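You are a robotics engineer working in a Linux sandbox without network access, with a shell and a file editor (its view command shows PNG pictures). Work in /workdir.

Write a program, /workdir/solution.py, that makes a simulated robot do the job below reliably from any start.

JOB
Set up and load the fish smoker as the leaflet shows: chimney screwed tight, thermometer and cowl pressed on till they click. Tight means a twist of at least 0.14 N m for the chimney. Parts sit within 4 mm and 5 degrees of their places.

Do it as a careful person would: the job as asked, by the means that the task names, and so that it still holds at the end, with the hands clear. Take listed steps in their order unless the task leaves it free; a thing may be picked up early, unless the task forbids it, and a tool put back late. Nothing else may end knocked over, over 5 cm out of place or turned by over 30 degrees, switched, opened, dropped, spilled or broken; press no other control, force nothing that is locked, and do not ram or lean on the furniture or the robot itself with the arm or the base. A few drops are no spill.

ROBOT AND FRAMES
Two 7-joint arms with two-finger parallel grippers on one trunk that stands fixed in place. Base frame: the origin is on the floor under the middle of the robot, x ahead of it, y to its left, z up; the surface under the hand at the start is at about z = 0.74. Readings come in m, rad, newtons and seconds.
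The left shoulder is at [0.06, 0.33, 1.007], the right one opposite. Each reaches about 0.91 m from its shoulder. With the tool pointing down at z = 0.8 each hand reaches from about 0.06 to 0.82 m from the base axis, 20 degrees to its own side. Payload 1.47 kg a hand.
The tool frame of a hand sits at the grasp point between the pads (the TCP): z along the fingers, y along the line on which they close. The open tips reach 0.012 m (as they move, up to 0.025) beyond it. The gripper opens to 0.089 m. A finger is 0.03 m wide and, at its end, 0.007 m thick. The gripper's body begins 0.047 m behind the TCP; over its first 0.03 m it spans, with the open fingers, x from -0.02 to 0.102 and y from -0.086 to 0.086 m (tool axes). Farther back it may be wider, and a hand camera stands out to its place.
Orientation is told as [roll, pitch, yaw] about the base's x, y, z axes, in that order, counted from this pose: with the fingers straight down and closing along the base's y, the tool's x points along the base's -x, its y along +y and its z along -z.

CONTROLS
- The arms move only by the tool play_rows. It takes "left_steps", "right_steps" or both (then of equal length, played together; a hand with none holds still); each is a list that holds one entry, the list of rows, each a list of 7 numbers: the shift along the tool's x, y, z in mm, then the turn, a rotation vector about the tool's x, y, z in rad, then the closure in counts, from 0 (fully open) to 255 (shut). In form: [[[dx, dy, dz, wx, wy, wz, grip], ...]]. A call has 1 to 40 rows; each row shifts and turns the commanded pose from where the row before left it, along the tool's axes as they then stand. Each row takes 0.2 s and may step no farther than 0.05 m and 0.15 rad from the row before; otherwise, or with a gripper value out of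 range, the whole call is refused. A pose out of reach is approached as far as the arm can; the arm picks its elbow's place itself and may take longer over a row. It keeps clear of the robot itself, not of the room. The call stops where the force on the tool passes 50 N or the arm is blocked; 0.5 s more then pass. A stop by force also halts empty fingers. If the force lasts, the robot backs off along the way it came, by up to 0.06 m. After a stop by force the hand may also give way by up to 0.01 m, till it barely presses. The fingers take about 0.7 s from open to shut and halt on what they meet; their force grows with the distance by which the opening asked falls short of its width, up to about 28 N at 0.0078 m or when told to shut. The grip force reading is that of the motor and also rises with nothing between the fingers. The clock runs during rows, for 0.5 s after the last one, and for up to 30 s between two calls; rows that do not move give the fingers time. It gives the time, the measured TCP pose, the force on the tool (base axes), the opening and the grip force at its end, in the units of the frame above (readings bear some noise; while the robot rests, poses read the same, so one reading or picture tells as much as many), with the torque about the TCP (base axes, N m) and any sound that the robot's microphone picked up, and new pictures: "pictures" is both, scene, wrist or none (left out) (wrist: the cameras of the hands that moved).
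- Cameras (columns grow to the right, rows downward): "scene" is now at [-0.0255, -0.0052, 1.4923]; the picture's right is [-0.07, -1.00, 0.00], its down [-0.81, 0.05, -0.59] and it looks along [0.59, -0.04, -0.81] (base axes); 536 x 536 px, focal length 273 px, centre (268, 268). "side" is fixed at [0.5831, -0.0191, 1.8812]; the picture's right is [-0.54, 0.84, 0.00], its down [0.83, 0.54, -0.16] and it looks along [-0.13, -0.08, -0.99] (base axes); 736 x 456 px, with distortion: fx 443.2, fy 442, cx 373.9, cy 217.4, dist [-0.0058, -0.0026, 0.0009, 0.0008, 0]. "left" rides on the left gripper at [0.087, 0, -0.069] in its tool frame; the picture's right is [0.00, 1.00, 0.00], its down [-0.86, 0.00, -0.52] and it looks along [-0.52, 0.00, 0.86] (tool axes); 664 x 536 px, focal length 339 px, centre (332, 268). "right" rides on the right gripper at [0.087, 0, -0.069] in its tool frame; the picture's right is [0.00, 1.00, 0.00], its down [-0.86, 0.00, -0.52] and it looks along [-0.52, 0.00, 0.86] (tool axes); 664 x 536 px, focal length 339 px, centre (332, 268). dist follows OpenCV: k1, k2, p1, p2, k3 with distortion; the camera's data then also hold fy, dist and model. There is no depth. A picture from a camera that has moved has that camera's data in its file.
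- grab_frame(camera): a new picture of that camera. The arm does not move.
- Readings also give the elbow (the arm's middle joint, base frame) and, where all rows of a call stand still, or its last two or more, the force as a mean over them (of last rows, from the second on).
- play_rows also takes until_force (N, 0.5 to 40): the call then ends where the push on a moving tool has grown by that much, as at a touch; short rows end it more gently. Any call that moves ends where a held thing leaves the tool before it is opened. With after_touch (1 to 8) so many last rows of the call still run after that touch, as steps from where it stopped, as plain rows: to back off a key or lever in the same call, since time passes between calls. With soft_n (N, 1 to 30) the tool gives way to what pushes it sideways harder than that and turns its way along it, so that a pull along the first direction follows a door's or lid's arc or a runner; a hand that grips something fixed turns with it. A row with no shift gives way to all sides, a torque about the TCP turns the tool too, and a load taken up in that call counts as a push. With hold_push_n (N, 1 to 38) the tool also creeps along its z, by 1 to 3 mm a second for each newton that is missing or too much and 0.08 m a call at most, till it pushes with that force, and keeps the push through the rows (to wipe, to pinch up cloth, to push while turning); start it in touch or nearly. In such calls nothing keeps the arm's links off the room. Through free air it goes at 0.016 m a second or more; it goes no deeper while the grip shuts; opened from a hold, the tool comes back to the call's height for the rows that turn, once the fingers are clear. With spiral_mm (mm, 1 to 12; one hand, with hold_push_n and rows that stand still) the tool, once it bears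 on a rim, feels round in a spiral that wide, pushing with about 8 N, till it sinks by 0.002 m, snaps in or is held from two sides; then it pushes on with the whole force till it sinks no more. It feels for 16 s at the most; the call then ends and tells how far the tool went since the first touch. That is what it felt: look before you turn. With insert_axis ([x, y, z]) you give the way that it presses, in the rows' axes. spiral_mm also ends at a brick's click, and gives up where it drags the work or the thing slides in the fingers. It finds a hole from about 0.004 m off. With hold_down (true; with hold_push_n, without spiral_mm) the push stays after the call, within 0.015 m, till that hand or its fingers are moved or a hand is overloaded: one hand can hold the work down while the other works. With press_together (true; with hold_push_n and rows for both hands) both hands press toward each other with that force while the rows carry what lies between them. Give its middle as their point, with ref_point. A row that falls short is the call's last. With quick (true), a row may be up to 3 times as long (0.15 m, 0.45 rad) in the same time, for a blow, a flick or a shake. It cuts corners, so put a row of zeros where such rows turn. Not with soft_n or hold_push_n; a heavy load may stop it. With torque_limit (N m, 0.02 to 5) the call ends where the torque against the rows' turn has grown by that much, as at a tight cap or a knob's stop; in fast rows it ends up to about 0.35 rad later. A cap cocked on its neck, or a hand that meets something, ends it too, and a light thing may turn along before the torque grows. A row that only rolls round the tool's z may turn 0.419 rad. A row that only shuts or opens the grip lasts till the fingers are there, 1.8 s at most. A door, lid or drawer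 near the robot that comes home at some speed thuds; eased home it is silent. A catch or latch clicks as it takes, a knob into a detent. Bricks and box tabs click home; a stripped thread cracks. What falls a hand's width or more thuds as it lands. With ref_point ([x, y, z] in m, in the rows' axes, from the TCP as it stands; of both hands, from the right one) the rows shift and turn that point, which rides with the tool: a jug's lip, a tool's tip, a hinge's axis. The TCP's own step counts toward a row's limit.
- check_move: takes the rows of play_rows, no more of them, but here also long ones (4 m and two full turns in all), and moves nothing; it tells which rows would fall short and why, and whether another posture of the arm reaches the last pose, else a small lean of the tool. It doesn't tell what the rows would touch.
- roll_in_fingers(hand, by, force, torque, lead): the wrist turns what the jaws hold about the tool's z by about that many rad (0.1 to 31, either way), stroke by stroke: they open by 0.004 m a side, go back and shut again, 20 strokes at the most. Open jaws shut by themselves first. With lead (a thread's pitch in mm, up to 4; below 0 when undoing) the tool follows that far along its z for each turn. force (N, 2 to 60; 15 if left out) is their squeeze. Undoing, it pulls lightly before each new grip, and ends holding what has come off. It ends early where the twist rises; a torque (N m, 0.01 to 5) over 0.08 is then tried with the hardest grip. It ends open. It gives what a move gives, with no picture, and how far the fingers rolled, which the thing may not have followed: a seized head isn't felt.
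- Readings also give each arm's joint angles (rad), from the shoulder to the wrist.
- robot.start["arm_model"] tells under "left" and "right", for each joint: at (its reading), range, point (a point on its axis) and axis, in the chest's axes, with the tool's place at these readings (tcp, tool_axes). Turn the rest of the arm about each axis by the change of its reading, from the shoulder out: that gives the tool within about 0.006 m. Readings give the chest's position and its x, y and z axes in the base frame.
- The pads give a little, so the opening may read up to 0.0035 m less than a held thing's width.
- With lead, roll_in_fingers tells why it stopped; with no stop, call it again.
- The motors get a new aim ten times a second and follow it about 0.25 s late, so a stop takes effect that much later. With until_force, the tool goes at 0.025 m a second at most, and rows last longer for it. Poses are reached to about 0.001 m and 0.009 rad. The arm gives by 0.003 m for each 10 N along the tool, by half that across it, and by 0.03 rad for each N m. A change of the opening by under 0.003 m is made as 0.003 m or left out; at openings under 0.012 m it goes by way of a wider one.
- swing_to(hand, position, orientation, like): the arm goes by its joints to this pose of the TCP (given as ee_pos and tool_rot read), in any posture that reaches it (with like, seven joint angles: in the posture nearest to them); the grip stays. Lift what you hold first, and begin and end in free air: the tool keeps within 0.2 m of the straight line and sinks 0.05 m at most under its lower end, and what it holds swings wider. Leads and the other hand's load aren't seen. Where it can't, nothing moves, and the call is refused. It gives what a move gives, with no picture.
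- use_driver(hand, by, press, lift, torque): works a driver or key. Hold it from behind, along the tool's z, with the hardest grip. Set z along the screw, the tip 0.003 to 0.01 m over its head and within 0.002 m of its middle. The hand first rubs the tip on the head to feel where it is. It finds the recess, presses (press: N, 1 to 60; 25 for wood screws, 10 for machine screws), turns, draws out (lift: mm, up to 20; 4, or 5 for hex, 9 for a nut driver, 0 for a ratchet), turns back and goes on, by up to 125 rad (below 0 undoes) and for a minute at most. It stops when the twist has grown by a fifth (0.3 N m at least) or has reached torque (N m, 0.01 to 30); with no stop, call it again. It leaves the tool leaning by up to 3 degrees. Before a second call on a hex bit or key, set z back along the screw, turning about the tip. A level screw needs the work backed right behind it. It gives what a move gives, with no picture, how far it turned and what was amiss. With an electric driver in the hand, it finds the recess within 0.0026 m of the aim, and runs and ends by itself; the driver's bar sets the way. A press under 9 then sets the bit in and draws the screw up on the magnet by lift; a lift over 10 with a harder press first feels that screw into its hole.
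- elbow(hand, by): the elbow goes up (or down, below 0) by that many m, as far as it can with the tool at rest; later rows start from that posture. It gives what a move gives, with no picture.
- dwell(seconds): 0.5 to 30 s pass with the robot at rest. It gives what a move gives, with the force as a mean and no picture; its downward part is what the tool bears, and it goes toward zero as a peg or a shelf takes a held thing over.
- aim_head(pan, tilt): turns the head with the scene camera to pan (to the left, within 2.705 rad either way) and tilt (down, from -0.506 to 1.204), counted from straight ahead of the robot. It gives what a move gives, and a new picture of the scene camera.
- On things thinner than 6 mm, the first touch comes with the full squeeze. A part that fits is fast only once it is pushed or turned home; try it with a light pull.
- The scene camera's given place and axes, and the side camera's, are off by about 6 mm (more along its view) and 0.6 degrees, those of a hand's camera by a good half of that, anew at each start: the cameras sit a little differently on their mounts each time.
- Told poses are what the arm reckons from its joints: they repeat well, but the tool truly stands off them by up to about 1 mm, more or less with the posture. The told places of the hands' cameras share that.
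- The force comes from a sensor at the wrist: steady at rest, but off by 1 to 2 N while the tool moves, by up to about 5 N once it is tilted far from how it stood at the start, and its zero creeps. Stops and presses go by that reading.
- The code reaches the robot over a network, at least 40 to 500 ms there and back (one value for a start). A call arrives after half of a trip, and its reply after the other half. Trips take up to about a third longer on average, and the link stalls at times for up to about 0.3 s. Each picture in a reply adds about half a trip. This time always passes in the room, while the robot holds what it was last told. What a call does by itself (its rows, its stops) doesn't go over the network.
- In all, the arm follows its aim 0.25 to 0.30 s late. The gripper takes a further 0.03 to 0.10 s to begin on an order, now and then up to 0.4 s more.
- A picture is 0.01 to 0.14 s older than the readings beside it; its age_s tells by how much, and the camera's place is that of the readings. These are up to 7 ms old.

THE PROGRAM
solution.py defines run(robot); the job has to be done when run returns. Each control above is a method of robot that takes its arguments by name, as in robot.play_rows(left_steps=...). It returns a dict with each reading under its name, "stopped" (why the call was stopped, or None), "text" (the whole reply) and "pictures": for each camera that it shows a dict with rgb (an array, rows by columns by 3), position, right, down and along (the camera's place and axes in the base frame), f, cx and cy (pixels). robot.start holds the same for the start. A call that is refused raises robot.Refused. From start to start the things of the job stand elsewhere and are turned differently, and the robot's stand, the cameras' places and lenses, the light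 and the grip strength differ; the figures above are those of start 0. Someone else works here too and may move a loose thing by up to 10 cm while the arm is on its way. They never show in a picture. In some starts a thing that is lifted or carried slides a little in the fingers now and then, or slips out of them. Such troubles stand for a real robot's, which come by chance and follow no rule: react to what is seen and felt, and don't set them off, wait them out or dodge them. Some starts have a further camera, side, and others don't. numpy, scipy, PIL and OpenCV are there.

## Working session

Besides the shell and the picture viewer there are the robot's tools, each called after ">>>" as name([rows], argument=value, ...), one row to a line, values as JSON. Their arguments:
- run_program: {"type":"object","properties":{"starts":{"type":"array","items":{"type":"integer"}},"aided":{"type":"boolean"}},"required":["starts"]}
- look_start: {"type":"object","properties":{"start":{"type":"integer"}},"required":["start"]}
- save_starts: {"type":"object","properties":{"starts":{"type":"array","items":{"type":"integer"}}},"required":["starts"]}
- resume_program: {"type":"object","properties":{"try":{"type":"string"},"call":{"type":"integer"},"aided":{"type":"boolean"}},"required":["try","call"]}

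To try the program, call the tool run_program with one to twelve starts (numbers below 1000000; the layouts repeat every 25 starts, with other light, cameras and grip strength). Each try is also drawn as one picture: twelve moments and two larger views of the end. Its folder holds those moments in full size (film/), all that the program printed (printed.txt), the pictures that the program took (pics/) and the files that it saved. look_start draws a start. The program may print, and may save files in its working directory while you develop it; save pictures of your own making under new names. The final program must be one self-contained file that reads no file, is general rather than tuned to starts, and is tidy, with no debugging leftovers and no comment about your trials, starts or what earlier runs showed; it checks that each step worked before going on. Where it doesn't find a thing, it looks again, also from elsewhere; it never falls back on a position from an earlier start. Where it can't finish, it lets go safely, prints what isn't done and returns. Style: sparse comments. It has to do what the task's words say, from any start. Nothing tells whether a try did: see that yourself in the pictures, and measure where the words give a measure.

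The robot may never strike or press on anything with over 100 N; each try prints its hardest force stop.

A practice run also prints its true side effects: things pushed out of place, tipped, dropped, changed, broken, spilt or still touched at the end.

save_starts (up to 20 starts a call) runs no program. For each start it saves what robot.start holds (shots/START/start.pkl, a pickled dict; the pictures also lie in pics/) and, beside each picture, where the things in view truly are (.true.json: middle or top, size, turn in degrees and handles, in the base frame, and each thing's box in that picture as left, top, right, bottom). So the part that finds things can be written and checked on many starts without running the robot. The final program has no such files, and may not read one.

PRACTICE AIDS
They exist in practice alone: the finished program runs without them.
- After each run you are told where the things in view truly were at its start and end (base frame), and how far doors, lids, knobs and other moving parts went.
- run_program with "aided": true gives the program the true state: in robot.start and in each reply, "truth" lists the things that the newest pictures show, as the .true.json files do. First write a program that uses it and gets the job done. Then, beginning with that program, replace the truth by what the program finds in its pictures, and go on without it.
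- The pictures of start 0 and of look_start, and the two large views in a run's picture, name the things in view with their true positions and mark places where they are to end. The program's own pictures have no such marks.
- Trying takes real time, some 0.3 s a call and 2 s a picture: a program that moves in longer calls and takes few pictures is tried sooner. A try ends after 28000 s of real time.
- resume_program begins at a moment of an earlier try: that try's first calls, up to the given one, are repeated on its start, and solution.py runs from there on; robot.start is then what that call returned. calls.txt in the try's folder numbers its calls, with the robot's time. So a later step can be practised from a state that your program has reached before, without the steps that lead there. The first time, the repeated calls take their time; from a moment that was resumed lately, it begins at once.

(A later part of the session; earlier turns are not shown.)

```bash
cd /workdir; sed -n 44,66p runs/041_start174/log.txt | cut -c1-260; python dev/tx.py 041 174 200 260 | cut -c1-330; cat dev/dbg.py
```

```text
412/182 down plate [ 0.3 -0.4  1.3] [-0.19, 0.12, 0.16] [ 0.7 -1.1  0. ] stopped in row 15 (left hand): the force
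418/187 28 fit box [-0.1 -0.  -0.7 -0.1  0.1  0.1] 0.61
418/187 29 fit plate [-0.4 -0.4  1.5 -0.7  0.  -0. ] 0.53
418/187 misfit plate [0.2 2.1 0.7]
438/196 30 fit chamber [ 1.  -0.3  0.4  0.1 -0.2 -0.1] 0.62
443/200 31 glance chamber [-0.3  0.4 -0.2  0.2  0.  -0. ] 0.6
449/203 grip chamber right 3.2 25.6 short -0.2 lean 0 [-0.9 -0.1 -0.4] [-0.5  0.3  0.5  2.  -0.2  0.9  1.6]
454/206 32 held chamber [-0.9  3.   0.   1.4  0.3 -0. ] 0.22
Trying again: the smoke chamber does not sit in the fingers as it should.
510/240 locate plate (array([586.4, -26.8, 776.3]), -91) 0.63
510/240 locate rod (array([649.1, 260.1, 739.5]), -90) 0.76
510/240 locate board (array([418.2, -44.4, 736.1]), -99) 0.78
510/240 locate chamber (array([ 641.5, -338.3,  742.6]), -89) 0.59
510/240 locate lid (array([ 469.1, -341.3,  741.7]), -89) 0.62
527/246 33 fit chamber [ 0.5 -1.   0.5 -0.2  0.1  0.1] 0.63
533/250 34 glance chamber [ 0.1 -0.  -0.   0.1 -0.1  0. ] 0.57
539/253 grip chamber right 2.8 25.3 short 0.1 lean 0 [-0.6 -0.3 -0.3] [-0.3  0.2  0.3  2.  -0.1  0.9  1.6]
Trying again: the right hand was held up: stopped in row 9 (right hand): the held thing left the tool; the commanded pose is now the measured one.
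587/283 locate plate (array([586.2, -26.5, 776.2]), -92) 0.5
587/283 locate rod (array([648.7, 260.1, 739.2]), -90) 0.75
587/283 locate board (array([417.9, -44.5, 735.8]), -99) 0.79
587/283 locate chamber (array([ 608.9, -222.9,  748.3]), -94) 0.24
587/283 locate lid (array([ 468.9, -341.7,  741.1]), -88) 0.54
201 play_ r [0.5697,-0.3389,0.9176] [-0.002,0.009,1.595] [-0.2,0.1,-0.4] 0.0136 
202 play_ r [0.5687,-0.3383,0.8822] [-0.002,0.0,1.587] [-0.4,0.0,-0.5] 0.0136 
203 play_ r [0.5685,-0.3381,0.882] [-0.002,0.0,1.59] [-0.9,-0.1,-0.4] 0.0032 
204 play_ r [0.5416,-0.182,0.9598] [0.005,-0.003,1.569] [-0.3,0.6,-6.0] 0.0044 
205 play_ r [0.5151,-0.0257,0.9676] [0.004,-0.004,1.543] [-0.3,0.3,-6.1] 0.0048 
208 play_ r [0.5412,-0.1823,0.9617] [0.002,0.003,1.559] [-0.1,0.3,-5.6] 0.0048 
209 play_ r [0.5705,-0.3394,0.9272] [-0.002,0.0,1.593] [-0.3,0.0,-5.9] 0.0056 
210 play_ r [0.5687,-0.3389,0.9273] [-0.003,0.0,1.593] [-0.2,0.1,-5.8] 0.0056 
211 play_ r [0.5693,-0.3386,0.8974] [0.003,0.002,1.592] [-0.4,0.1,-5.2] 0.0032 
212 play_ r [0.569,-0.339,0.8906] [-0.01,0.004,1.592] [-0.3,0.3,-2.7] 0.0028 T
213 play_ r [0.569,-0.3391,0.8906] [-0.002,0.003,1.594] [-0.3,0.2,-0.3] 0.0108 
214 play_ r [0.5696,-0.3385,0.9329] [-0.002,0.003,1.594] [-0.3,0.4,-0.6] 0.0108 
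215 play_ r [0.5002,-0.337,1.0698] [0.0,0.003,1.594] [-0.3,0.1,-0.5] 0.0108 
216 swing r [0.2999,-0.4399,1.0803] [0.003,0.002,-3.14] [-0.2,0.3,-0.3] 0.0108 
217 play_ l [0.3,0.4399,1.08] [0.004,0.001,-3.138] [0.6,-1.2,-0.1] 0.0884 
218 play_ l [0.4,0.3596,1.1147] [0.001,0.265,-3.136] [0.1,-1.2,-0.1] 0.0884 
219 play_ l [0.5,0.2796,1.1499] [0.0,0.522,3.136] [-0.3,-1.8,0.4] 0.0884 
221 play_ l [0.5,0.1503,1.1495] [0.0,0.52,3.136] [-0.2,-1.4,0.4] 0.0884 
223 play_ l [0.5007,0.0202,1.1505] [0.002,0.522,-3.136] [0.0,-1.2,0.5] 0.0884 
225 play_ l [0.4301,0.0207,1.0491] [0.0,0.436,3.142] [-0.1,-1.5,0.8] 0.0884 
228 play_ l [0.4304,0.0204,1.0706] [0.0,0.436,3.142] [-0.5,-1.2,0.6] 0.0884 
229 swing l [0.2993,0.4402,1.0795] [0.0,0.0,3.14] [-0.1,-0.9,0.1] 0.0884 
230 play_ r [0.2999,-0.4398,1.0801] [0.003,0.002,-3.141] [-0.1,0.5,-0.3] 0.0888 
231 play_ r [0.4144,-0.4459,1.1197] [0.0,0.299,3.14] [-0.3,0.1,-0.4] 0.0888 
232 play_ r [0.4998,-0.4496,1.15] [-0.002,0.522,3.14] [-0.9,0.0,-0.4] 0.0888 
234 play_ r [0.5001,-0.3104,1.1498] [-0.002,0.522,3.14] [-0.4,-0.2,-0.6] 0.0888 
235 play_ r [0.4996,-0.1694,1.1502] [-0.002,0.522,3.14] [-0.4,0.0,-0.5] 0.0888 
238 play_ r [0.4302,-0.1716,1.0497] [0.009,0.44,-3.136] [-0.2,0.5,-0.2] 0.0888 
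241 play_ r [0.4301,-0.1712,1.0497] [0.009,0.44,-3.135] [-0.3,0.5,-0.5] 0.0136 
242 play_ r [0.5,-0.2751,1.0056] [0.002,0.216,2.367] [-0.1,0.4,-0.7] 0.0136 
243 play_ r [0.571,-0.3793,0.962] [-0.002,0.0,1.595] [-0.4,0.7,-0.4] 0.0136 
245 play_ r [0.5699,-0.3395,0.947] [-0.002,0.0,1.595] [-0.6,0.2,-0.5] 0.0136 
248 play_ r [0.5689,-0.3403,0.9472] [-0.002,0.0,1.586] [-0.6,0.5,-0.4] 0.0136 
249 play_ r [0.5691,-0.3401,0.9179] [0.002,0.005,1.601] [-0.4,0.4,-0.4] 0.0136 
252 play_ r [0.5694,-0.3408,0.8828] [0.001,-0.003,1.592] [-0.3,0.3,-0.3] 0.0136 
253 play_ r [0.5694,-0.34,0.8829] [0.001,-0.003,1.592] [-0.6,-0.3,-0.3] 0.0028 
254 play_ r [0.5424,-0.1827,0.9601] [0.002,-0.005,1.568] [-0.4,0.2,-0.3] 0.0  stopped in row 9 (right hand): the held thing left the tool; the commanded pose is now the
256 play_ r [0.5424,-0.1827,0.96] [0.004,-0.005,1.568] [-0.4,0.1,-0.4] 0.0108 
257 play_ r [0.5418,-0.1828,1.0022] [0.002,-0.005,1.568] [-0.4,0.7,-0.5] 0.0108 
258 play_ r [0.481,-0.2012,1.0702] [0.004,-0.005,1.568] [-0.2,0.5,-0.6] 0.0108 
259 swing r [0.3,-0.44,1.0796] [0.0,0.002,3.141] [-0.2,0.6,-0.2] 0.0108 


# ---------------------------------------------------------------- dev
import pickle,time,base64,traceback
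np.set_printoptions(precision=1,suppress=True,linewidth=200)
def _delta(A,B):
    D=inv(A)@B;return np.r_[D[:3,3],np.degrees(rotvec(D))]
_N=[0]
_print=print
def print(*a,show=True,**k):
    _print(*a,file=open('log.txt','a'))
    if a and str(a[0]).startswith(('Trying','Giving','Not done','The smoker')): _print(*a)
def _draw(tag,views,items):
    ims=[]
    for v in views:
        im=v.rgb.copy()
        for k,p in enumerate(items(v)):
            for q in p: cv2.circle(im,tuple(np.round(q*8).astype(int)),6,[(255,0,0),(0,255,0)][k%2],-1,cv2.LINE_AA,3)
        ims.append(im)
    cv2.imwrite(f'f{_N[0]:03d}_{tag}.jpg',np.hstack(ims)[:,:,::-1],[1,88])
def _log(self,kind,part,*a):
    n=part.name.split()[-1] if 'rod' not in part.name else part.name.split()[0];t=f"{self.state['time']:.0f}/{self.hands[0].robot.n}"
    if kind in('fit','held','study','glance'):
        views,T,score=a;_N[0]+=1
        print(t,_N[0],kind,n,_delta(part.pose,T) if kind!='study' else (T[:3,3],T[:3,2].round(2).tolist()),round(score,2),flush=True)
        _draw(kind+'_'+n,views if kind=='study' else views[-1:],lambda v:[v.trace(part.shape,T,self.things(part))[1]])
        with open('fits.pkl','ab') as f: pickle.dump((_N[0],kind,part.name,T if kind=='study' else part.pose,T,score,[(cv2.imencode('.png',v.rgb)[1],v.T,v.f,v.centre,np.packbits(v.free),[([p.name for p in self.parts if p.shape is a][0],b) for a,b in v.loads]) for v in views],[(p.name,p.pose) for p in self.parts if p.local is not None and p is not part]),f)
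    elif kind=='locate':
        T=a[1];print(t,'locate',n,None if T is None else (T[:3,3],round(np.degrees(yaw_of(T)))),round(a[2],2))
    elif kind=='grip':
        h=a[0];print(t,'grip',n,h.name,round(h.opening,1),h.read('grasp_force'),'short',round(a[1],1),'lean',round(np.degrees(angle(h.pose[:3,2],-Z))),h.read('force'),h.read('joint angles'))
    elif kind=='down':
        h,g=a;print(t,'down',n,h.pose[:3,3]-g[:3,3],np.degrees(rotvec(h.pose@inv(g))).round(2).tolist(),h.read('force'),(self.state['stopped'] or '')[:40])
    else: print(t,kind,n,*[np.array(x) if isinstance(x,tuple) else x for x in a])
Scene.log=_log
class Counted:
    def __init__(s,r,n=0): s.r,s.n,s.start,s.Refused=r,n,r.start,r.Refused
    def __getattr__(s,k):
        def f(**a):
            s.n+=1;out=getattr(s.r,k)(**a)
            if k!='grab_frame': open('texts.txt','a').write(f"--- {s.n} {k} { {x:y for x,y in a.items() if 'steps' not in x} }\n{out['text']}\n")
            return out
        return f
def _ckpt(J,tag):
    ix=lambda o:None if o is None else (J.parts+J.hands).index(o)
    d=dict(n=J.hands[0].robot.n,state={k:v for k,v in J.state.items() if k not in('pictures','truth')},hands=[(h.mount,h.grip,ix(h.load),h.origin and (h.origin[0],ix(h.origin[1])),h.width) for h in J.hands],
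      parts=[(ix(p.on),p.local,ix(p.base),p.place,p.done) for p in J.parts])
    pickle.dump(d,open(f"ck_{d['n']:03d}_{tag}.pkl",'wb'))
def _restore(cls,robot,blob):
    d=pickle.loads(base64.b64decode(blob));R=Counted(robot,d['n']);R.start={**d['state'],**robot.start};J=cls(R);A=J.parts+J.hands;ob=lambda i:None if i is None else A[i]
    for h,(m,g,l,o,*w) in zip(J.hands,d['hands']): h.mount,h.grip,h.load,h.origin,h.width=m,g,ob(l),o and (o[0],ob(o[1])),(w or [27.6])[0]
    for p,(o,l,b,pl,dn) in zip(J.parts,d['parts']): p.on,p.local,p.base,p.place,p.done=ob(o),l,ob(b),pl,dn
    return J
_seat,_survey,_share,_pick=Job.seat,Job.survey,Job.share,Job.pick
_SKIP=[False]
def _d(J,p):
    if p.done: return
    _SKIP[0]=False;_seat(J,p);_ckpt(J,p.name.replace(' ','_'))
def _s(J,*a):
    if _SKIP[0] and len(a)>2 and not (len(a)==3 and not J.chimney.done and 'lid' in CKNAME): return
    _survey(J,*a);_ckpt(J,'survey')
def _p(J,p):
    for h in J.hands:
        if h.load is p: return h
    return _pick(J,p)
Job.seat,Job.survey,Job.pick=_d,_s,_p
Job.share=lambda J,P: list(P) if _SKIP[0] and any(p.done for p in P) else _share(J,P)
_room=Job.make_room
Job.make_room=lambda J: J.chamber.done or _room(J)
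_giveup=Job.assemble
def _a(J):
    try: _giveup(J)
    except Trouble: raise
    except Exception: print(traceback.format_exc());_print(traceback.format_exc());raise
Job.assemble=_a
def _job(robot):
    _SKIP[0]=bool(CK)
    return _restore(Job,robot,CK) if CK else Job(Counted(robot))
def run(robot): _job(robot).run()
CK=None;CKNAME=''
```

```bash
cd /workdir; cat src/35_arm.py; cat src/30_gripper.py
```

```text
# ---------------------------------------------------------------- arms

OUT_OF_REACH = "out of reach"


class Chain:
    """Kinematics of one arm, for many poses at a time."""
    HOME = np.array([0, -0.2, 0, 2.0, 0, 1.3, 0])

    def __init__(self, model, chest):
        self.at = np.array(model["at"])
        self.limits = np.array(model["range"])
        self.axes = unit(np.array(model["axis"]) @ chest[:3, :3].T)
        self.points = apply(chest, np.array(model["point"]) * 1000)
        self.tcp = chest @ frame(np.array(model["tcp"]) * 1000, model["tool_axes"][2], model["tool_axes"][1])
        self.shoulder = self.points[0]

    def forward(self, q):
        R, t = np.tile(np.eye(3), (len(q), 1, 1)), np.zeros((len(q), 3))
        axes, points = [], []
        for a, p, d in zip(self.axes, self.points, (q - self.at).T):
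            axes.append(R @ a)
            points.append(R @ p + t)
            K = np.cross(np.eye(3), a)
            R = R @ (np.eye(3) + np.sin(d)[:, None, None] * K + (1 - np.cos(d))[:, None, None] * (K @ K))
            t = points[-1] - R @ p
        return R @ self.tcp[:3, :3], R @ self.tcp[:3, 3] + t, np.stack(axes, 1), np.stack(points, 1)

    def solve(self, poses):
        """Joint angles with the elbow up, and a cost that is infinite out of reach."""
        poses = np.array(poses).reshape(-1, 4, 4)
        q = np.tile(self.HOME, (len(poses), 1))
        out = poses[:, :3, 3] - 250 * poses[:, :3, 2] - self.shoulder
        q[:, 0] = np.arctan2(out[:, 1], out[:, 0]) * self.axes[0, 2]
        R = self.forward(q)[0]
        twist = Rotation.from_matrix(R.transpose(0, 2, 1) @ poses[:, :3, :3]).as_quat()
        q[:, 6] = wrap(2 * np.arctan2(twist[:, 2], twist[:, 3])) * np.sign(self.axes[6] @ self.tcp[:3, 2])
        free = [0, 1, 3, 4, 5, 6]
        for _ in range(30):
            R, p, axes, points = self.forward(q)
            miss = np.c_[(poses[:, :3, 3] - p) / 300, rotvec(poses[:, :3, :3] @ R.transpose(0, 2, 1))]
            J = np.concatenate([np.cross(axes, p[:, None] - points) / 300, axes], 2)[:, free]
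            step = np.linalg.solve(J @ J.transpose(0, 2, 1) + 1e-3 * np.eye(6), J @ miss[..., None])[..., 0]
            q[:, free] += step * np.minimum(1, 0.4 / (norm(step, axis=1, keepdims=True) + 1e-9))
            q[:, 3] = np.maximum(q[:, 3], 0.45)
        q[:, 6] = wrap(q[:, 6])
        room = np.minimum(q - self.limits[:, 0], self.limits[:, 1] - q).min(1)
        cost = (10 * np.maximum(1.2 - q[:, 3], 0) ** 2 + 3 * np.maximum(0.8 - room, 0)
                + 3 * np.maximum(0.55 - q[:, 5], 0) + 0.5 * np.maximum(np.abs(q[:, 4]) - 0.9, 0))
        bad = (norm(miss, axis=1) > 0.003) | (q[:, 3] < 0.56) | (room < 0.25) | (q[:, 5] < 0.08)
        return q, np.where(bad, np.inf, cost)


class Hand:
    def __init__(self, robot, state, name):
        self.robot, self.state, self.name = robot, state, name
        chest = pose(np.array(state["chest position"]) * 1000, np.array(state["chest axes"]).T)
        self.chain = Chain(state["arm_model"][name], chest)
        self.side = 1 if name == "left" else -1
        self.rest = tool((300, self.side * 440, 1080), 0)
        self.grip, self.mount = 0, None
        self.load = self.origin = self.width = None

    def read(self, what):
        return np.array(self.state[f"{self.name}_{what}"])

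    @property
    def pose(self):
        return pose(self.read("ee_pos") * 1000, Rotation.from_euler("xyz", self.read("tool_rot")).as_matrix() @ DOWN)

    @property
    def opening(self):
        return float(self.read("opening")) * 1000

    def pads(self):
        """An upright frame between the finger tips, with y along the line on which they close."""
        return frame(apply(self.pose, Z * (tip_reach(self.opening) - 8)), Z, self.pose[:3, 1])

    def call(self, control, **arguments):
        try:
            reply = getattr(self.robot, control)(**arguments)
        except self.robot.Refused as refusal:
            raise Trouble(f"{control} was refused: {refusal}") from refusal
        self.state.update(reply)
        self.state["sounds"] |= set(re.findall(r"\w+", str(reply.get("heard", ""))))
        return reply["stopped"] or OUT_OF_REACH * (OUT_OF_REACH in reply["text"])

    def rows(self, goals, step=40.0, spin=0.14):
        rows, T = [], self.pose
        for goal in goals:
            way, turn = goal[:3, 3] - T[:3, 3], rotvec(inv(T) @ goal)
            n = int(max(1, np.ceil(norm(way) / step), np.ceil(norm(turn) / spin)))
            for i in range(n):
                R = (T @ pose(turn=turn * i / n))[:3, :3]
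                rows.append([*map(float, R.T @ way / n), *map(float, turn / n), self.grip])
            T = goal
        return rows

    def still(self, n):
        return [[0, 0, 0, 0, 0, 0, self.grip] for _ in range(n)]

    def play(self, rows, **how):
        for i in range(0, len(rows), 40):
            stopped = self.call("play_rows", pictures="none", **{self.name + "_steps": [rows[i:i + 40]]}, **how)
            if stopped:
                return stopped

    def move(self, *goals, slack=6):
        """Goes through the goals; where a row falls a little short in free air, it goes on from there."""
        for _ in range(3):
            stopped = self.play(self.rows(goals) + self.still(2))
            gaps = [norm(self.pose[:3, 3] - T[:3, 3]) + 20 * norm(rotvec(inv(T) @ self.pose)) for T in goals]
            if gaps[-1] > 3 and norm(self.read("force")) > 12:
                stopped = stopped or "it has met something"
            if stopped not in (None, OUT_OF_REACH) or gaps[-1] < 3 or min(gaps) > 20:
                break
            goals = goals[min(np.argmin(gaps) + 1, len(goals) - 1):]
        if stopped not in (None, OUT_OF_REACH) or gaps[-1] > slack:
            raise Trouble(f"the {self.name} hand was held up: {stopped or OUT_OF_REACH}")

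    def follow(self, path):
        """Goes along a path through free air in stretches, raising the elbow wherever it has sunk aside."""
        for stretch in np.array_split(path, 1 + len(path) // 9):
            self.move(*stretch)
            if self.sag() > 70:
                self.call("elbow", hand=self.name, by=0.3)

    def feel(self, goal, force, step, **how):
        """Goes toward the goal till it touches something; gives the way that is left."""
        self.play(self.rows([goal], step) + self.still(1), until_force=force, **how)
        return norm(goal[:3, 3] - self.pose[:3, 3])

    def open(self, width):
        self.grip = int(np.clip((88.9 - width) / 0.35, 0, 255))
        self.play(self.still(3))

    def shut(self):
        self.grip = 255
        self.play(self.still(4))

    def holds(self):
        return self.opening > max(self.width - 3, 1.5)

    def swing(self, T):
        self.call("swing_to", hand=self.name, position=(T[:3, 3] / 1000).tolist(), like=self.chain.solve(T)[0][0].tolist(),
                  orientation=Rotation.from_matrix(T[:3, :3] @ DOWN).as_euler("xyz").tolist())

    def sag(self):
        """How far the elbow is from the place that the plans count on."""
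        elbows = self.chain.forward(np.array([self.read("joint angles"), self.chain.solve(self.pose)[0][0]]))[3][:, 3]
        return norm(elbows[0] - elbows[1])

    def twisted(self):
        return self.sag() > 110 or abs(self.read("joint angles")[6] - self.chain.solve(self.pose)[0][0, 6]) > 1.5

    def picture(self):
        return self.robot.grab_frame(camera=self.name)["pictures"][self.name], self.pose

    def view(self, picture, T):
        loads = [(self.load.shape, self.load.pose)] if self.load else []
        return View(picture, T @ self.mount, free_pixels(picture, self.mount, self.opening), loads)

    def look(self):
        return self.view(*self.picture())


# ---------------------------------------------------------------- the gripper

MOUNT = frame((86.7, 0, -69.4), (-0.5166, 0, 0.8562), (-0.8562, 0, -0.5166))
FINGER_EDGES = np.vstack([
    line((11, 54.85, 8), (11, 54.87, -5), 1.4), line((11, 55.9, -9), (11, 55.97, -27), 1.5),
    line((15.54, 47, 10.93), (15.54, 51.5, 10.93), 0.7), line((11, 44.35, 11.64), (-9, 44.38, 11.64), 1.5),
    line((-14.36, 44.34, 6), (-14.36, 44.34, -23), 1.5), line((12.2, 65.24, -39.8), (12.2, 62.08, -36.6), 0.55)])
FINGERS = Shape([FINGER_EDGES, FINGER_EDGES * [1, -1, 1, 1, -1, 1]], [block(1, 1, -200, -199)])


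def find_mount(pictures):
    """Where the camera truly sits on the gripper, from the outline of the open fingers."""
    view = View({**pictures[0], "rgb": np.max([p["rgb"] for p in pictures], axis=0)}, MOUNT)
    T, _ = fit([view], FINGERS, np.eye(4), [6, 6, 15, 0.1, 0.1, 0.7], pivot=MOUNT)
    return inv(T) @ MOUNT


def gripper_balls(opening):
    """Balls (x, y, z, radius) that fill the gripper and the wrist."""
    y, z = opening / 2, tip_reach(opening)
    elbow = np.array([np.interp(opening, (5, 36, 89), v) for v in ((47, 60, 78), (-40, -50, -68))])
    heel = np.array([y + 27, z - 60])
    finger = [(x, y + 4, z - 4, 4) for x in (-12.5, -6, 0, 6, 12.5)]
    finger += [(x, y + 5.5, z - back, 5.5) for x in (-11, 0, 11) for back in (12, 20, 28, 36)]
    finger += [(x, *at, 8) for x in (-8, 8) for at in ((y + 11, z - 48), heel, (heel + elbow) / 2, elbow)]
    body = [(0, side, -72, 24) for side in (-28, 0, 28)] + [(4, side, -100, 32) for side in (-24, 24)]
    body += [(0, 0, -back, r) for back, r in ((135, 46), (170, 42), (205, 45), (247, 56))]
    body += [(-44, side, -back, 17) for side in (-8, 8) for back in (98, 116)] + [(93, 0, -86, 24), (62, 0, -110, 16)]
    return np.vstack([finger, np.array(finger) * [1, -1, 1, 1], body])


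class Balls(Shape):
    def __init__(self, balls):
        self.balls = balls
        self.bounds = (balls[:, :3] - balls[:, 3:]).min(0), (balls[:, :3] + balls[:, 3:]).max(0)

    def hides(self, points, eye):
        way = (eye - points)[:, None]
        out = self.balls[:, :3] - points[:, None]
        t = np.clip((out * way).sum(2) / (way * way).sum(2), 0, 1)
        return (norm(out - t[..., None] * way, axis=2) < self.balls[:, 3] + 1).any(1)

    def distance(self, points):
        return (norm(points[..., None, :] - self.balls[:, :3], axis=-1) - self.balls[:, 3]).min(-1)


def free_pixels(picture, mount, opening):
    free = np.ones(picture["rgb"].shape[:2], np.uint8)
    balls = gripper_balls(opening)[:50]
    for (x, y, z), r in zip(apply(inv(mount), balls[:, :3]), balls[:, 3]):
        if z > 2 * r:
            middle = (int(picture["cx"] + picture["f"] * x / z), int(picture["cy"] + picture["f"] * y / z))
            cv2.circle(free, middle, int(picture["f"] * (r + 1.5) / z), 0, -1)
    free[-36:] = 0
    return free


def clearance(poses, balls, things):
    """For each pose, how far the balls stay from the table and the things (shape, pose); big balls keep a margin."""
    poses = np.array(poses).reshape(-1, 4, 4)
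    points = np.einsum("nij,bj->nbi", poses[:, :3, :3], balls[:, :3]) + poses[:, None, :3, 3]
    room = points[..., 2] - TABLE
    for shape, T in things:
        local = apply(inv(T), points)
        near = norm(np.maximum(np.maximum(shape.bounds[0] - local, local - shape.bounds[1]), 0), axis=2) < balls[:, 3] + 25
        room[near] = np.minimum(room[near], shape.distance(local[near]))
    return (room - balls[:, 3] - np.clip(balls[:, 3] - 6, 0, 4)).min(1)
```

```bash
cd /workdir; for d in runs/03[4-9]_start* runs/04*_start*; do if [ -f $d/log.txt ]; then echo "$d $(grep -m1 'grip chamber' $d/log.txt | cut -d' ' -f4-10) | $(grep -m1 'held chamber' $d/log.txt | cut -d' ' -f5-) | $(grep 'down chamber' $d/log.txt | wc -l) $(grep 'down chamber' $d/log.txt | head -1| cut -d' ' -f4-14|cut -c1-20)"; fi; done
```

```text
runs/034_start100 right 2.9 23.7 short -0.1 lean 0 | [-0.   2.5 -1.8  1.2  0.1  0.1] 0.51 | 1 [-0.2 -0.4 -0.7] [0.
runs/034_start103 right 2.9 25.2 short -0.0 lean 0 | [ 0.1 -2.2 -1.1 -1.1  0.  -0.1] 0.61 | 1 [-0.2 -0.4  0.5] [0.
runs/034_start106 right 2.9 24.2 short -0.1 lean 1 | [-2.4 -2.9 -2.1 -1.4  0.5 -0.2] 0.52 | 1 [-0.5  0.7 -1.4] [-0
runs/034_start110 right 2.7 24.9 short 0.0 lean 0 | [-0.1  1.2 -1.7  0.6 -0.2 -0.3] 0.45 | 1 [ 0.3 -0.9  0.5] [0.
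runs/034_start111 right 2.7 25.5 short 0.9 lean 0 | [-0.5 -2.6 -1.4 -1.3  0.   0.1] 0.57 | 2 [-0.2  0.5  7.5] [0.
runs/034_start114 right 2.7 21.5 short -0.7 lean 0 | [-0.4 -2.7 -1.6 -1.3  0.   0.1] 0.59 | 1 [-0.1 -0.1 -0.6] [0.
runs/034_start115 right 3.1 24.4 short 0.1 lean 0 | [ 0.5 -2.2 -2.5 -1.1 -0.2  0. ] 0.6 | 1 [-0.1 -0.2 -0.3] [-0
runs/035_start116 right 2.9 24.9 short -0.0 lean 0 | [ 0.2 -1.8 -2.4 -0.9  0.1 -0.1] 0.58 | 1 [-0.9  0.3  1.6] [-0
runs/035_start117 right 2.9 25.5 short -0.4 lean 1 | [-0.8 -1.9 -2.3 -0.9  0.4 -0.1] 0.56 | 1 [-0.2 -0.  -0.6] [-0
runs/035_start118 right 2.9 25.4 short -0.0 lean 0 | [ 0.4 -1.8 -2.4 -0.9 -0.1 -0.1] 0.59 | 1 [-0.2  0.3 -1.4] [0.
runs/035_start119 right 3.2 25.4 short -0.5 lean 0 | [-0.4 -3.  -1.6 -1.4  0.3 -0.2] 0.52 | 2 [-0.4  0.1  6. ] [0.
runs/035_start120 right 2.7 24.7 short 0.2 lean 1 | [-0.8 -2.4 -1.5 -1.1  0.3 -0. ] 0.58 | 1 [-0.6  0.1 -0.6] [0.
runs/035_start122 right 2.8 25.5 short 0.3 lean 0 | [ 0.2 -1.8 -2.3 -0.8 -0.  -0.1] 0.5 | 1 [ 0.6 -0.3  0.1] [0.
runs/035_start123 right 2.9 22.0 short -0.6 lean 1 | [-0.5 -3.7 -0.7 -1.8  0.4 -0.3] 0.42 | 1 [ 0.1 -0.3  1.1] [0.
runs/036_start101 right 2.9 25.2 short 0.3 lean 1 | [-0.9  1.6 -2.4  0.8  0.1 -0.4] 0.52 | 3 [ 1.4 -0.1 10.4] [0.
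runs/036_start108 right 2.7 24.8 short 0.3 lean 0 | [-0.1 -2.2 -2.4 -1.1  0.   0.2] 0.6 | 1 [-0.3 -0.3 -1.3] [0.
runs/036_start109 right 2.8 24.0 short -0.5 lean 0 | [-0.1 -2.3 -2.6 -1.2 -0.   0.1] 0.6 | 1 [-0.3 -0.4 -0.1] [0.
runs/036_start112 right 2.9 26.0 short -0.9 lean 0 | [ 3.2  2.1 -1.4  1.  -0.3  0. ] 0.6 | 1 [0.2 0.1 0.4] [-0.11
runs/036_start143 right 2.7 25.6 short -0.3 lean 1 | [ 0.3 -3.1  0.3 -1.4  0.1 -0.4] 0.54 | 3 [-0.7  0.2  8.5] [-0
runs/036_start148 right 2.8 25.6 short 0.0 lean 0 | [-0.3 -2.5 -1.5 -1.3  0.2 -0.1] 0.43 | 1 [-0.2  0.2 -0.4] [0.
runs/036_start149 right 2.9 25.3 short -0.4 lean 0 | [-0.6 -2.8 -1.9 -1.4  0.2  0.1] 0.61 | 1 [0.7 0.3 0.5] [-0.02
runs/037_start125 right 2.8 25.7 short -0.6 lean 0 | [ 0.5  2.  -1.8  1.  -0.3 -0.1] 0.57 | 1 [0.4 0.1 0.4] [0.12,
runs/037_start126 right 2.9 24.4 short 0.2 lean 0 | [ 1.2 -2.8 -1.9 -1.3 -0.2 -0.2] 0.48 | 1 [ 0.5  0.3 -0.6] [-0
runs/037_start127 right 2.9 25.7 short 0.0 lean 0 | [ 0.4 -1.6 -2.6 -0.8  0.  -0.2] 0.55 | 1 [-0.5 -0.3 -1.4] [0.
runs/037_start128 right 2.8 25.8 short 0.8 lean 0 | [ 0.2 -3.  -1.5 -1.4 -0.2  0.1] 0.58 | 1 [ 0.3 -0.5 -0.2] [0.
runs/037_start129 right 2.9 24.8 short -0.5 lean 0 | [-0.4 -2.4 -1.3 -1.1  0.1  0.1] 0.56 | 1 [-0.7  0.1  0. ] [0.
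runs/037_start130 right 2.9 21.5 short -0.2 lean 1 | [-0.4 -1.6 -2.1 -0.7  0.3 -0.2] 0.51 | 2 [-0.4  0.4  9.8] [0.
runs/037_start131 right 2.8 25.4 short -0.3 lean 0 | [ 0.8  2.7 -2.   1.3 -0.3  0.1] 0.54 | 1 [ 0.2 -0.  -0.2] [0.
runs/038_start126  |  | 0 
runs/039_start132 right 2.7 25.4 short 0.3 lean 0 | [-0.  -2.8 -1.5 -1.4 -0.1  0. ] 0.62 | 1 [-0.1 -0.2  0.3] [-0
runs/039_start133 right 2.9 25.4 short -0.4 lean 0 | [-0.9 -2.4 -1.9 -1.2  0.2  0.2] 0.61 | 1 [-0.1 -0.3 -0.6] [0.
runs/039_start134 right 2.9 25.3 short 0.1 lean 0 | [ 0.2 -1.4 -1.7 -0.7  0.2 -0.3] 0.59 | 1 [ 0.  -0.3 -0. ] [0.
runs/039_start135 right 2.8 22.6 short 0.2 lean 0 | [-0.8 -3.  -1.  -1.4  0.4  0. ] 0.51 | 1 [ 0.2 -0.2  0.2] [-0
runs/039_start136 right 2.9 25.9 short 0.4 lean 0 | [-0.3 -2.6 -1.2 -1.3  0.2  0. ] 0.56 | 1 [-1.1  0.4 -1.6] [-0
runs/039_start137 right 2.8 25.4 short -1.1 lean 0 | [ 0.2 -2.5 -1.6 -1.2 -0.1 -0.1] 0.5 | 1 [ 0.9 -0.2  0.2] [0.
runs/039_start138  |  | 0 
runs/040_start138  |  | 0 
runs/041_start139 right 2.8 21.3 short -1.4 lean 0 | [ 0.6 -2.7 -1.7 -1.3 -0.3  0.1] 0.58 | 1 [-0.6  0.  -0.5] [0.
runs/041_start140 right 2.8 25.5 short -0.6 lean 0 | [-1.2 -2.1 -2.1 -1.   0.5  0.1] 0.63 | 1 [ 0.2 -0.  -1. ] [0.
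runs/041_start141 right 2.9 25.2 short 0.2 lean 0 | [ 0.2 -2.6 -1.6 -1.2 -0.1 -0.1] 0.58 | 1 [-0.6  0.2  0.9] [-0
runs/041_start142 right 2.8 25.0 short 0.3 lean 0 | [-0.4 -2.1 -2.  -1.   0.2 -0. ] 0.61 | 1 [-0.2  0.6 -1.4] [-0
runs/041_start144 right 2.7 21.6 short 0.3 lean 0 | [-0.  -3.3 -2.  -1.6  0.1 -0.2] 0.53 | 1 [-0.   0.1  0.1] [-0
runs/041_start154 right 2.9 25.4 short -0.4 lean 0 | [-3.5 -4.6  3.1 -2.1 -0.1 -0. ] 0.5 | 12 [-1.4  2.1  8.5] [0.
runs/041_start174 right 3.2 25.6 short -0.2 lean 0 | [-0.9  3.   0.   1.4  0.3 -0. ] 0.22 | 0 
```

```bash
cd /workdir; grep -n -i "chamber" runs/041_start154/log.txt | head -40 | cut -c1-220; echo; grep -n -i "pan\|Trying" runs/041_start142/log.txt | cut -c1-220
```

```text
7:49/30 locate chamber (array([ 646.4, -355.6,  742.8]), -93) 0.55
46:389/174 29 fit chamber [ 1.8  0.7  0.5  0.2 -0.3 -0. ] 0.56
47:394/178 30 glance chamber [ 0.1  0.8 -0.3  0.4  0.1 -0. ] 0.55
48:400/181 grip chamber right 2.9 25.4 short -0.4 lean 0 [-0.3 -0.3 -0.2] [-0.1  0.2  0.   2.  -0.   0.9 -1.6]
49:405/184 31 held chamber [-3.5 -4.6  3.1 -2.1 -0.1 -0. ] 0.5
51:409/187 33 held chamber [ 0.3 -0.3  0.1 -0.1 -0.1 -0. ] 0.43
53:413/189 down chamber [-1.4  2.1  8.5] [0.05, -0.08, 0.07] [-0.5  2.  -4.1] stopped in row 9 (right hand): the force
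54:415/192 35 held chamber [-1.7  0.1 -0.2  0.   0.8  0. ] 0.41
56:419/194 down chamber [-0.2  1.3 10. ] [0.34, -0.02, -0.2] [-1.5 -0.6 -4.1] stopped in row 7 (right hand): the force
57:420/196 37 held chamber [-0.2  0.1  0.1  0.   0.1  0. ] 0.43
59:424/198 down chamber [-0.6  0.5  9.7] [-0.11, -0.12, 0.22] [-0.5  0.3 -4.8] stopped in row 7 (right hand): the force
60:425/200 39 held chamber [-0.1 -0.   0.  -0.   0.   0. ] 0.43
62:429/202 down chamber [-0.   1.7 12.2] [0.58, -0.07, 0.2] [ 0.9  1.8 -4.9] stopped in row 6 (right hand): the force
63:430/204 41 held chamber [-0.1 -0.1  0.1 -0.   0.1  0. ] 0.43
65:433/206 down chamber [ 0.6  0.6 10.8] [0.54, -0.66, 0.33] [ 0.8  2.  -5. ] stopped in row 6 (right hand): the force
66:435/208 43 held chamber [ 0.3  0.1 -0.1  0.  -0.2 -0. ] 0.44
68:438/210 down chamber [ 0.1  0.4 10.4] [-0.63, 0.23, -0.22] [ 0.5 -0.4 -5.8] stopped in row 6 (right hand): the force
69:Trying again: the smoke chamber does not go down into its place.
73:493/245 locate chamber (array([ 647.1, -359.1,  742.7]), -93) 0.54
75:510/251 45 fit chamber [ 1.8  0.8  0.8  0.2 -0.4 -0. ] 0.58
76:514/255 46 glance chamber [-0.1 -0.5 -0.4 -0.1 -0.1  0. ] 0.57
77:520/258 grip chamber right 2.9 25.6 short 0.7 lean 0 [ 0.2 -0.2 -0.2] [ 0.2  0.3 -0.3  2.   0.1  0.9 -1.6]
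78:525/261 47 held chamber [-2.6 -4.8  2.7 -2.2 -0.1 -0. ] 0.5
80:529/264 49 held chamber [-0.7  1.1 -1.1  0.5  0.4  0. ] 0.39
82:532/266 down chamber [0.3 0.9 9.9] [0.57, -0.02, -0.03] [ 1.3  1.7 -5. ] stopped in row 6 (right hand): the force
83:534/268 51 held chamber [ 0.5 -1.3  1.2 -0.6 -0.3  0. ] 0.46
85:537/270 down chamber [ 0.1  0.7 13.2] [-0.45, -0.25, 0.09] [ 0.1  0.5 -3.3] stopped in row 5 (right hand): the force
86:538/272 53 held chamber [ 1.4 -0.2  0.1 -0.1 -0.6 -0.1] 0.45
88:542/274 down chamber [-0.6  0.7 10.7] [0.12, 0.17, 0.01] [-1.1 -0.6 -4.3] stopped in row 6 (right hand): the force
89:543/276 55 held chamber [ 0.1  0.  -0.1  0.  -0.  -0. ] 0.44
91:546/278 down chamber [ 0.2  1.8 13.9] [0.4, -0.18, 0.29] [ 1.4  2.  -5.1] stopped in row 4 (right hand): the force
92:547/280 57 held chamber [-0.1  0.1  0.1  0.   0.1 -0. ] 0.44
94:551/282 down chamber [-0.1  1.2 10.1] [-0.07, -0.53, 0.26] [ 1.5  2.4 -4.4] stopped in row 7 (right hand): the force
95:552/284 59 held chamber [-0.5  0.1 -0.1  0.   0.3 -0. ] 0.42
97:557/286 down chamber [0.1 0.7 5.7] [0.34, -0.21, 0.05] [ 1.1  1.8 -4.9] stopped in row 12 (right hand): the forc
98:562/291 61 fit chamber [ 2.2  1.8 -0.7  0.  -0.1  0.2] 0.53
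99:562/291 misfit chamber [ 0.6 -0.5  0.3]
104:597/309 65 fit chamber [-0.4 -0.7 -1.1  0.  -0.3  0.3] 0.64
106:604/312 67 fit chamber [-0.3 -0.2 -1.5  0.  -0.2 -0. ] 0.59
108:615/319 68 fit chamber [ 0.3  0.2 -1.1  0.1 -0.4  0. ] 0.55

4:46/28 locate pan (array([492.1,  69. , 744.8]), -88) 0.85
5:46/28 locate pan (array([573.5,  70.7, 745.2]), -88) 0.84
12:210/77 4 fit pan [ 0.  -0.9 -0.3  0.2 -0.8 -0.6] 0.78
13:215/81 5 glance pan [ 0.4  0.1 -0.2  0.4 -0.5  0. ] 0.76
14:221/84 grip pan right 50.0 28.0 short -0.3 lean 15 [-0.3  0.   0.5] [ 0.3  0.8  0.4  1.6 -0.7  0.7  1.1]
15:225/87 6 held pan [ 0.   0.9 -1.   0.1 -0.2 -0.3] 0.75
17:230/90 8 held pan [-0. -0. -0. -0. -0. -0.] 0.81
19:236/92 down pan [0.3 0.9 0.8] [-0.15, 0.24, -0.03] [-0.3 -0.3  0.7] stopped in row 17 (right hand): the forc
21:241/97 11 fit pan [ 0.4 -1.  -0.4 -1.5  0.  -0.2] 0.72
22:241/97 misfit pan [1.  0.4 1.5]
23:254/105 12 fit pan [-0.6 -2.2 -0.8 -0.  -1.3 -0.2] 0.67
24:259/109 13 glance pan [-0.8  0.4  0.8 -0.3  1.2 -0. ] 0.69
25:266/112 grip pan right 60.0 27.6 short -0.5 lean 1 [-0.3 -0.2  0.1] [ 0.4  0.7  0.4  1.8 -0.3  0.8 -0.6]
26:Trying again: the right hand was held up: stopped in row 6 (right hand): the held thing left the tool; the commanded pose is now the measured one.
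30:312/142 locate pan (array([517.8,  29.8, 746.6]), -89) 0.75
34:330/148 14 fit pan [-3.5 -1.9  3.8  0.1 -0.1  0.5] 0.62
35:336/152 15 glance pan [ 2.2  0.4 -2.6  0.4 -2.8  0. ] 0.57
36:342/155 grip pan right 60.0 27.4 short -0.6 lean 2 [-0.1  0.1  0.2] [ 0.5  0.6  0.2  1.8 -0.3  0.8 -0.7]
37:346/158 16 held pan [ 1.8 -0.4  2.3 -0.7 -8.4  0.4] 0.68
39:351/161 18 held pan [ 0.  -0.1 -0.1 -0.3 -0.1 -0. ] 0.7
41:355/163 down pan [0.4 0.4 9.4] [-0.52, -0.13, -0.3] [-0.6  0.4  0.4] stopped in row 7 (right hand): the force
42:356/165 20 held pan [ 0.1  0.  -0.1  0.  -0.1  0. ] 0.71
44:360/167 down pan [0.3 0.2 9.2] [-0.31, -0.65, 0.21] [-0.6  0.1  0.8] stopped in row 8 (right hand): the force
45:362/169 22 held pan [ 0. -0. -0. -0. -0. -0.] 0.71
47:366/171 down pan [ 0.8 -0.2  9.1] [-0.27, -0.05, 0.19] [-0.4  0.3  0.5] stopped in row 8 (right hand): the force
48:367/173 24 held pan [ 0.  0. -0. -0.  0. -0.] 0.71
50:371/175 down pan [1.1 0.2 9.3] [0.22, -0.08, 0.14] [-0.4  0.   0.5] stopped in row 7 (right hand): the force
51:372/177 26 held pan [ 0.  0. -0.  0.  0. -0.] 0.72
53:376/179 down pan [-0.6  0.   9.7] [0.09, 0.02, 0.19] [-1.  -0.2  0.3] stopped in row 7 (right hand): the force
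54:377/181 28 held pan [-0.  -0.  -0.  -0.1 -0.  -0.1] 0.73
56:381/183 down pan [ 1.2 -0.2  9.1] [-0.54, -0.41, -0.01] [-0.4  0.2  0.5] stopped in row 8 (right hand): the force
57:Trying again: the wood chip pan does not go down into its place.
61:440/218 locate pan (array([518.2,  27.8, 750.9]), -89) 0.87
65:458/224 30 fit pan [ 0.1 -2.8 -2.6 -0.9 -0.3  0.2] 0.68
66:463/228 31 glance pan [-1.4  0.6  1.8  0.2 -0.7  0. ] 0.7
67:470/231 grip pan right 60.0 28.0 short -0.1 lean 12 [-0.2  0.1  0.3] [ 0.5  0.7  0.3  1.6 -0.4  1.  -0.6]
68:474/234 32 held pan [-0.1  0.1  0.8  0.2 -0.5  0.1] 0.65
70:479/237 34 held pan [ 0.4 -0.  -0.5 -0.1 -1.3  0. ] 0.8
72:484/239 down pan [1.  0.8 0.3] [0.12, -0.27, 0.14] [-0.7  0.2  0.4] stopped in row 16 (right hand): the forc
74:489/244 37 fit pan [-0.7 -0.4  1.5 -0.5  0.6 -0.3] 0.75
75:489/244 misfit pan [1.7 2.  0.8]
122:Trying again: the left hand was held up: stopped in row 5 (left hand): the held thing left the tool; the commanded pose is now the measured one.
```

```bash
cd /workdir; cat dev/tx.py; for d in runs/03[4-9]_start* runs/041_start*; do n=$(grep -m1 'grip chamber' $d/log.txt | cut -d' ' -f1 | cut -d/ -f2); [ -z "$n" ] && continue; r=$(basename $d | cut -c1-3); s=${d##*start}; echo "$r $s $(python dev/tx.py $r $s $n $((n+3)) | awk '{print $6,$7}' | tr '\n' ' ') $(grep -m1 'held chamber' $d/log.txt | cut -d' ' -f5-)"; done
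```

```text
import sys,re,glob
# tx.py run start [from to] : compact call list ; tx.py run : notable lines
def calls(d):
    for b in open(d+'/texts.txt').read().split('--- ')[1:]:
        L=b.strip().split('\n');yield int(L[0].split()[0]),L[0],{l.split(':')[0]:l.split(':',1)[1].strip() for l in L[1:] if ':' in l},L[1:]
odd=lambda L:[l for l in L if not re.match(r'time|left_|right_|chest|head pan|(left|right) joints allow|stops so far|hardest press|strokes|fingers rolled|heard: snap|stopped: the twist',l) and 'changed by as much' not in l]
r=int(sys.argv[1])
if len(sys.argv)==2:
    for d in sorted(glob.glob(f'/workdir/runs/{r:03d}_start*')):
        for n,h,v,L in calls(d):
            for l in odd(L): print(d[-8:],n,l[:150])
else:
    a,b=map(int,sys.argv[3:5]);prev={}
    for n,h,v,L in calls(f'/workdir/runs/{r:03d}_start{sys.argv[2]}'):
        if a<=n<=b:
            for s in('left','right'):
                if any(prev.get(s+k,'')[:5]!=v[s+k][:5] for k in('_opening',)) or prev.get(s+'_ee_pos') is None or max(abs(x-y) for x,y in zip(eval(prev[s+'_ee_pos']),eval(v[s+'_ee_pos'])))>0.0008:
                    print(n,h.split()[1][:5],s[0],*[v[s+k].replace(' ','') for k in('_ee_pos','_tool_rot','_force','_opening')],*([v[s+'_joint angles'].replace(' ',''),v[s+'_elbow']] if len(sys.argv)>5 else []),'T' if any('changed by' in l for l in L) else '',*[l[:90] for l in odd(L)])
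        prev=v
034 100 [-0.4,0.3,0.1] 0.0029 [-0.3,0.2,-5.8] 0.0032 [-0.4,0.5,-5.6] 0.0032 [-0.4,0.0,-5.8] 0.0032  [-0.   2.5 -1.8  1.2  0.1  0.1] 0.51
034 103 [-0.4,-0.2,0.7] 0.0029 [0.0,-0.1,-5.6] 0.0032 [0.1,-0.1,-5.5] 0.0032  [ 0.1 -2.2 -1.1 -1.1  0.  -0.1] 0.61
034 106 [-0.1,-0.3,-0.2] 0.0029 [0.2,-0.2,-6.2] 0.0033 [0.1,-0.1,-5.6] 0.0033  [-2.4 -2.9 -2.1 -1.4  0.5 -0.2] 0.52
034 110 [-0.4,0.1,-0.1] 0.0027 [0.5,0.6,-5.4] 0.0032 [0.1,0.5,-6.0] 0.0032 [0.1,0.8,-5.6] 0.0032  [-0.1  1.2 -1.7  0.6 -0.2 -0.3] 0.45
034 111 [0.3,-0.2,0.4] 0.0027 [0.0,-0.3,-5.2] 0.0032 [-0.4,-0.3,-5.2] 0.0032  [-0.5 -2.6 -1.4 -1.3  0.   0.1] 0.57
034 114 [-0.3,0.2,0.4] 0.0027 [0.2,-0.6,-5.9] 0.0032 [0.6,0.4,-5.2] 0.0032  [-0.4 -2.7 -1.6 -1.3  0.   0.1] 0.59
034 115 [-0.7,-0.3,-0.2] 0.0031 [-0.4,0.0,-5.8] 0.0031 [-0.1,0.2,-5.5] 0.0031  [ 0.5 -2.2 -2.5 -1.1 -0.2  0. ] 0.6
035 116 [-0.1,-0.1,0.5] 0.0029 [0.2,0.0,-5.7] 0.0032 [-0.1,0.1,-5.5] 0.0032  [ 0.2 -1.8 -2.4 -0.9  0.1 -0.1] 0.58
035 117 [0.3,0.1,0.1] 0.0029 [0.4,0.5,-6.1] 0.0032 [-0.3,0.4,-5.5] 0.0032  [-0.8 -1.9 -2.3 -0.9  0.4 -0.1] 0.56
035 118 [0.2,-0.4,0.6] 0.0029 [0.4,0.0,-5.2] 0.0032 [0.5,0.1,-5.3] 0.0032  [ 0.4 -1.8 -2.4 -0.9 -0.1 -0.1] 0.59
035 119 [0.4,-0.1,-0.2] 0.0032 [0.4,-0.1,-5.7] 0.0032 [0.5,0.3,-5.4] 0.0032  [-0.4 -3.  -1.6 -1.4  0.3 -0.2] 0.52
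035 120 [-1.0,0.4,0.1] 0.0027 [0.1,-0.2,-5.1] 0.0031 [0.0,-0.3,-5.5] 0.0031  [-0.8 -2.4 -1.5 -1.1  0.3 -0. ] 0.58
035 122 [0.1,0.1,-0.1] 0.0028 [-0.1,0.1,-0.4] 0.0 [-0.2,-0.1,-0.4] 0.0109  [ 0.2 -1.8 -2.3 -0.8 -0.  -0.1] 0.5
035 123 [-0.5,-1.0,-0.1] 0.0029 [0.1,-0.2,-5.8] 0.0032 [0.1,-0.4,-5.7] 0.0032 [-0.3,-0.3,-5.6] 0.0032  [-0.5 -3.7 -0.7 -1.8  0.4 -0.3] 0.42
036 101 [0.8,-0.7,0.2] 0.0029 [0.6,0.1,-5.3] 0.0032 [0.4,0.0,-5.3] 0.0032  [-0.9  1.6 -2.4  0.8  0.1 -0.4] 0.52
036 108 [-0.3,-1.1,0.6] 0.0027 [0.2,-0.8,-5.1] 0.0032 [0.3,-0.6,-4.9] 0.0032  [-0.1 -2.2 -2.4 -1.1  0.   0.2] 0.6
036 109 [0.5,0.2,-0.2] 0.0028 [0.9,0.7,-6.3] 0.0032 [0.7,0.7,-6.3] 0.0032  [-0.1 -2.3 -2.6 -1.2 -0.   0.1] 0.6
036 112 [-0.4,-0.1,0.0] 0.0029 [0.0,0.1,-5.7] 0.0032 [-0.1,0.0,-5.8] 0.0032  [ 3.2  2.1 -1.4  1.  -0.3  0. ] 0.6
036 143 [0.3,-0.1,0.2] 0.0027 [0.0,0.4,-5.0] 0.0032 [-0.1,0.4,-5.4] 0.0032  [ 0.3 -3.1  0.3 -1.4  0.1 -0.4] 0.54
036 148 [-0.1,0.6,-0.2] 0.0028 [0.1,0.5,-5.8] 0.0032 [0.4,0.5,-5.5] 0.0032 [0.0,0.1,-5.5] 0.0032  [-0.3 -2.5 -1.5 -1.3  0.2 -0.1] 0.43
036 149 [0.5,0.5,-0.4] 0.0029 [0.0,0.3,-5.5] 0.0032 [0.0,0.4,-5.9] 0.0032  [-0.6 -2.8 -1.9 -1.4  0.2  0.1] 0.61
037 125 [-0.5,-0.5,0.1] 0.0028 [-1.1,-0.8,-5.5] 0.0032 [-0.9,-1.2,-5.7] 0.0032 [-1.2,-0.7,-5.4] 0.0032  [ 0.5  2.  -1.8  1.  -0.3 -0.1] 0.57
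037 126 [-0.6,-0.4,-0.2] 0.0029 [0.0,-0.7,-5.4] 0.0031 [0.1,-0.4,-5.7] 0.0031  [ 1.2 -2.8 -1.9 -1.3 -0.2 -0.2] 0.48
037 127 [0.0,-0.6,0.5] 0.0029 [0.6,-0.6,-5.2] 0.0032 [0.1,-0.5,-5.5] 0.0032  [ 0.4 -1.6 -2.6 -0.8  0.  -0.2] 0.55
037 128 [-0.1,-0.9,0.4] 0.0028 [0.2,-0.4,-5.6] 0.0032 [0.1,-0.4,-5.7] 0.0032  [ 0.2 -3.  -1.5 -1.4 -0.2  0.1] 0.58
037 129 [-0.1,0.1,0.0] 0.0029 [-0.1,-0.1,-5.5] 0.0033 [-0.1,0.0,-5.7] 0.0033  [-0.4 -2.4 -1.3 -1.1  0.1  0.1] 0.56
037 130 [0.2,0.3,0.3] 0.0029 [0.5,0.0,-5.2] 0.0032 [0.4,0.4,-5.4] 0.0032  [-0.4 -1.6 -2.1 -0.7  0.3 -0.2] 0.51
037 131 [0.3,-0.8,0.2] 0.0028 [-0.1,-0.5,-5.8] 0.0031 [-0.5,-0.7,-6.0] 0.0031  [ 0.8  2.7 -2.   1.3 -0.3  0.1] 0.54
039 132 [-0.8,-0.5,0.1] 0.0027 [-0.2,-0.4,-5.5] 0.0033 [-0.2,-0.6,-5.3] 0.0033  [-0.  -2.8 -1.5 -1.4 -0.1  0. ] 0.62
039 133 [0.8,-0.5,0.7] 0.0029 [-0.4,-0.6,-4.7] 0.0032 [-0.5,-0.1,-4.7] 0.0032  [-0.9 -2.4 -1.9 -1.2  0.2  0.2] 0.61
039 134 [-0.5,1.1,0.6] 0.0029 [-0.5,0.5,-5.0] 0.0032 [-0.6,0.5,-5.2] 0.0032  [ 0.2 -1.4 -1.7 -0.7  0.2 -0.3] 0.59
039 135 [0.4,0.5,0.0] 0.0028 [0.2,0.8,-5.5] 0.0032 [0.0,0.7,-5.6] 0.0032  [-0.8 -3.  -1.  -1.4  0.4  0. ] 0.51
039 136 [-0.3,-0.4,0.1] 0.0029 [0.1,-0.5,-5.5] 0.0031 [-0.1,-0.6,-5.2] 0.0031  [-0.3 -2.6 -1.2 -1.3  0.2  0. ] 0.56
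039 137 [-0.4,-0.2,0.4] 0.0028 [-0.1,-0.1,-5.3] 0.0032 [-0.1,-0.1,-5.5] 0.0032  [ 0.2 -2.5 -1.6 -1.2 -0.1 -0.1] 0.5
041 139 [-0.5,-0.7,0.2] 0.0028 [0.2,0.9,-5.9] 0.0031 [0.5,0.1,-5.2] 0.0031  [ 0.6 -2.7 -1.7 -1.3 -0.3  0.1] 0.58
041 140 [0.1,0.9,-0.5] 0.0028 [0.3,0.0,-6.0] 0.0032 [0.1,0.0,-6.1] 0.0032  [-1.2 -2.1 -2.1 -1.   0.5  0.1] 0.63
041 141 [0.0,0.5,-0.1] 0.0029 [-0.2,0.6,-5.7] 0.0032 [0.0,0.7,-5.7] 0.0032  [ 0.2 -2.6 -1.6 -1.2 -0.1 -0.1] 0.58
041 142 [-0.3,0.1,0.1] 0.0028 [-0.4,-0.1,-5.7] 0.0032 [0.0,0.2,-5.8] 0.0032  [-0.4 -2.1 -2.  -1.   0.2 -0. ] 0.61
041 144 [0.2,0.4,0.1] 0.0027 [0.1,0.7,-5.6] 0.003 [0.2,0.5,-5.9] 0.003  [-0.  -3.3 -2.  -1.6  0.1 -0.2] 0.53
041 154 [-0.3,-0.3,-0.2] 0.0029 [0.7,-0.3,-6.1] 0.0032 [0.3,-0.4,-6.0] 0.0032  [-3.5 -4.6  3.1 -2.1 -0.1 -0. ] 0.5
041 174 [-0.9,-0.1,-0.4] 0.0032 [-0.3,0.6,-6.0] 0.0044 [-0.3,0.3,-6.1] 0.0048  [-0.9  3.   0.   1.4  0.3 -0. ] 0.22
```

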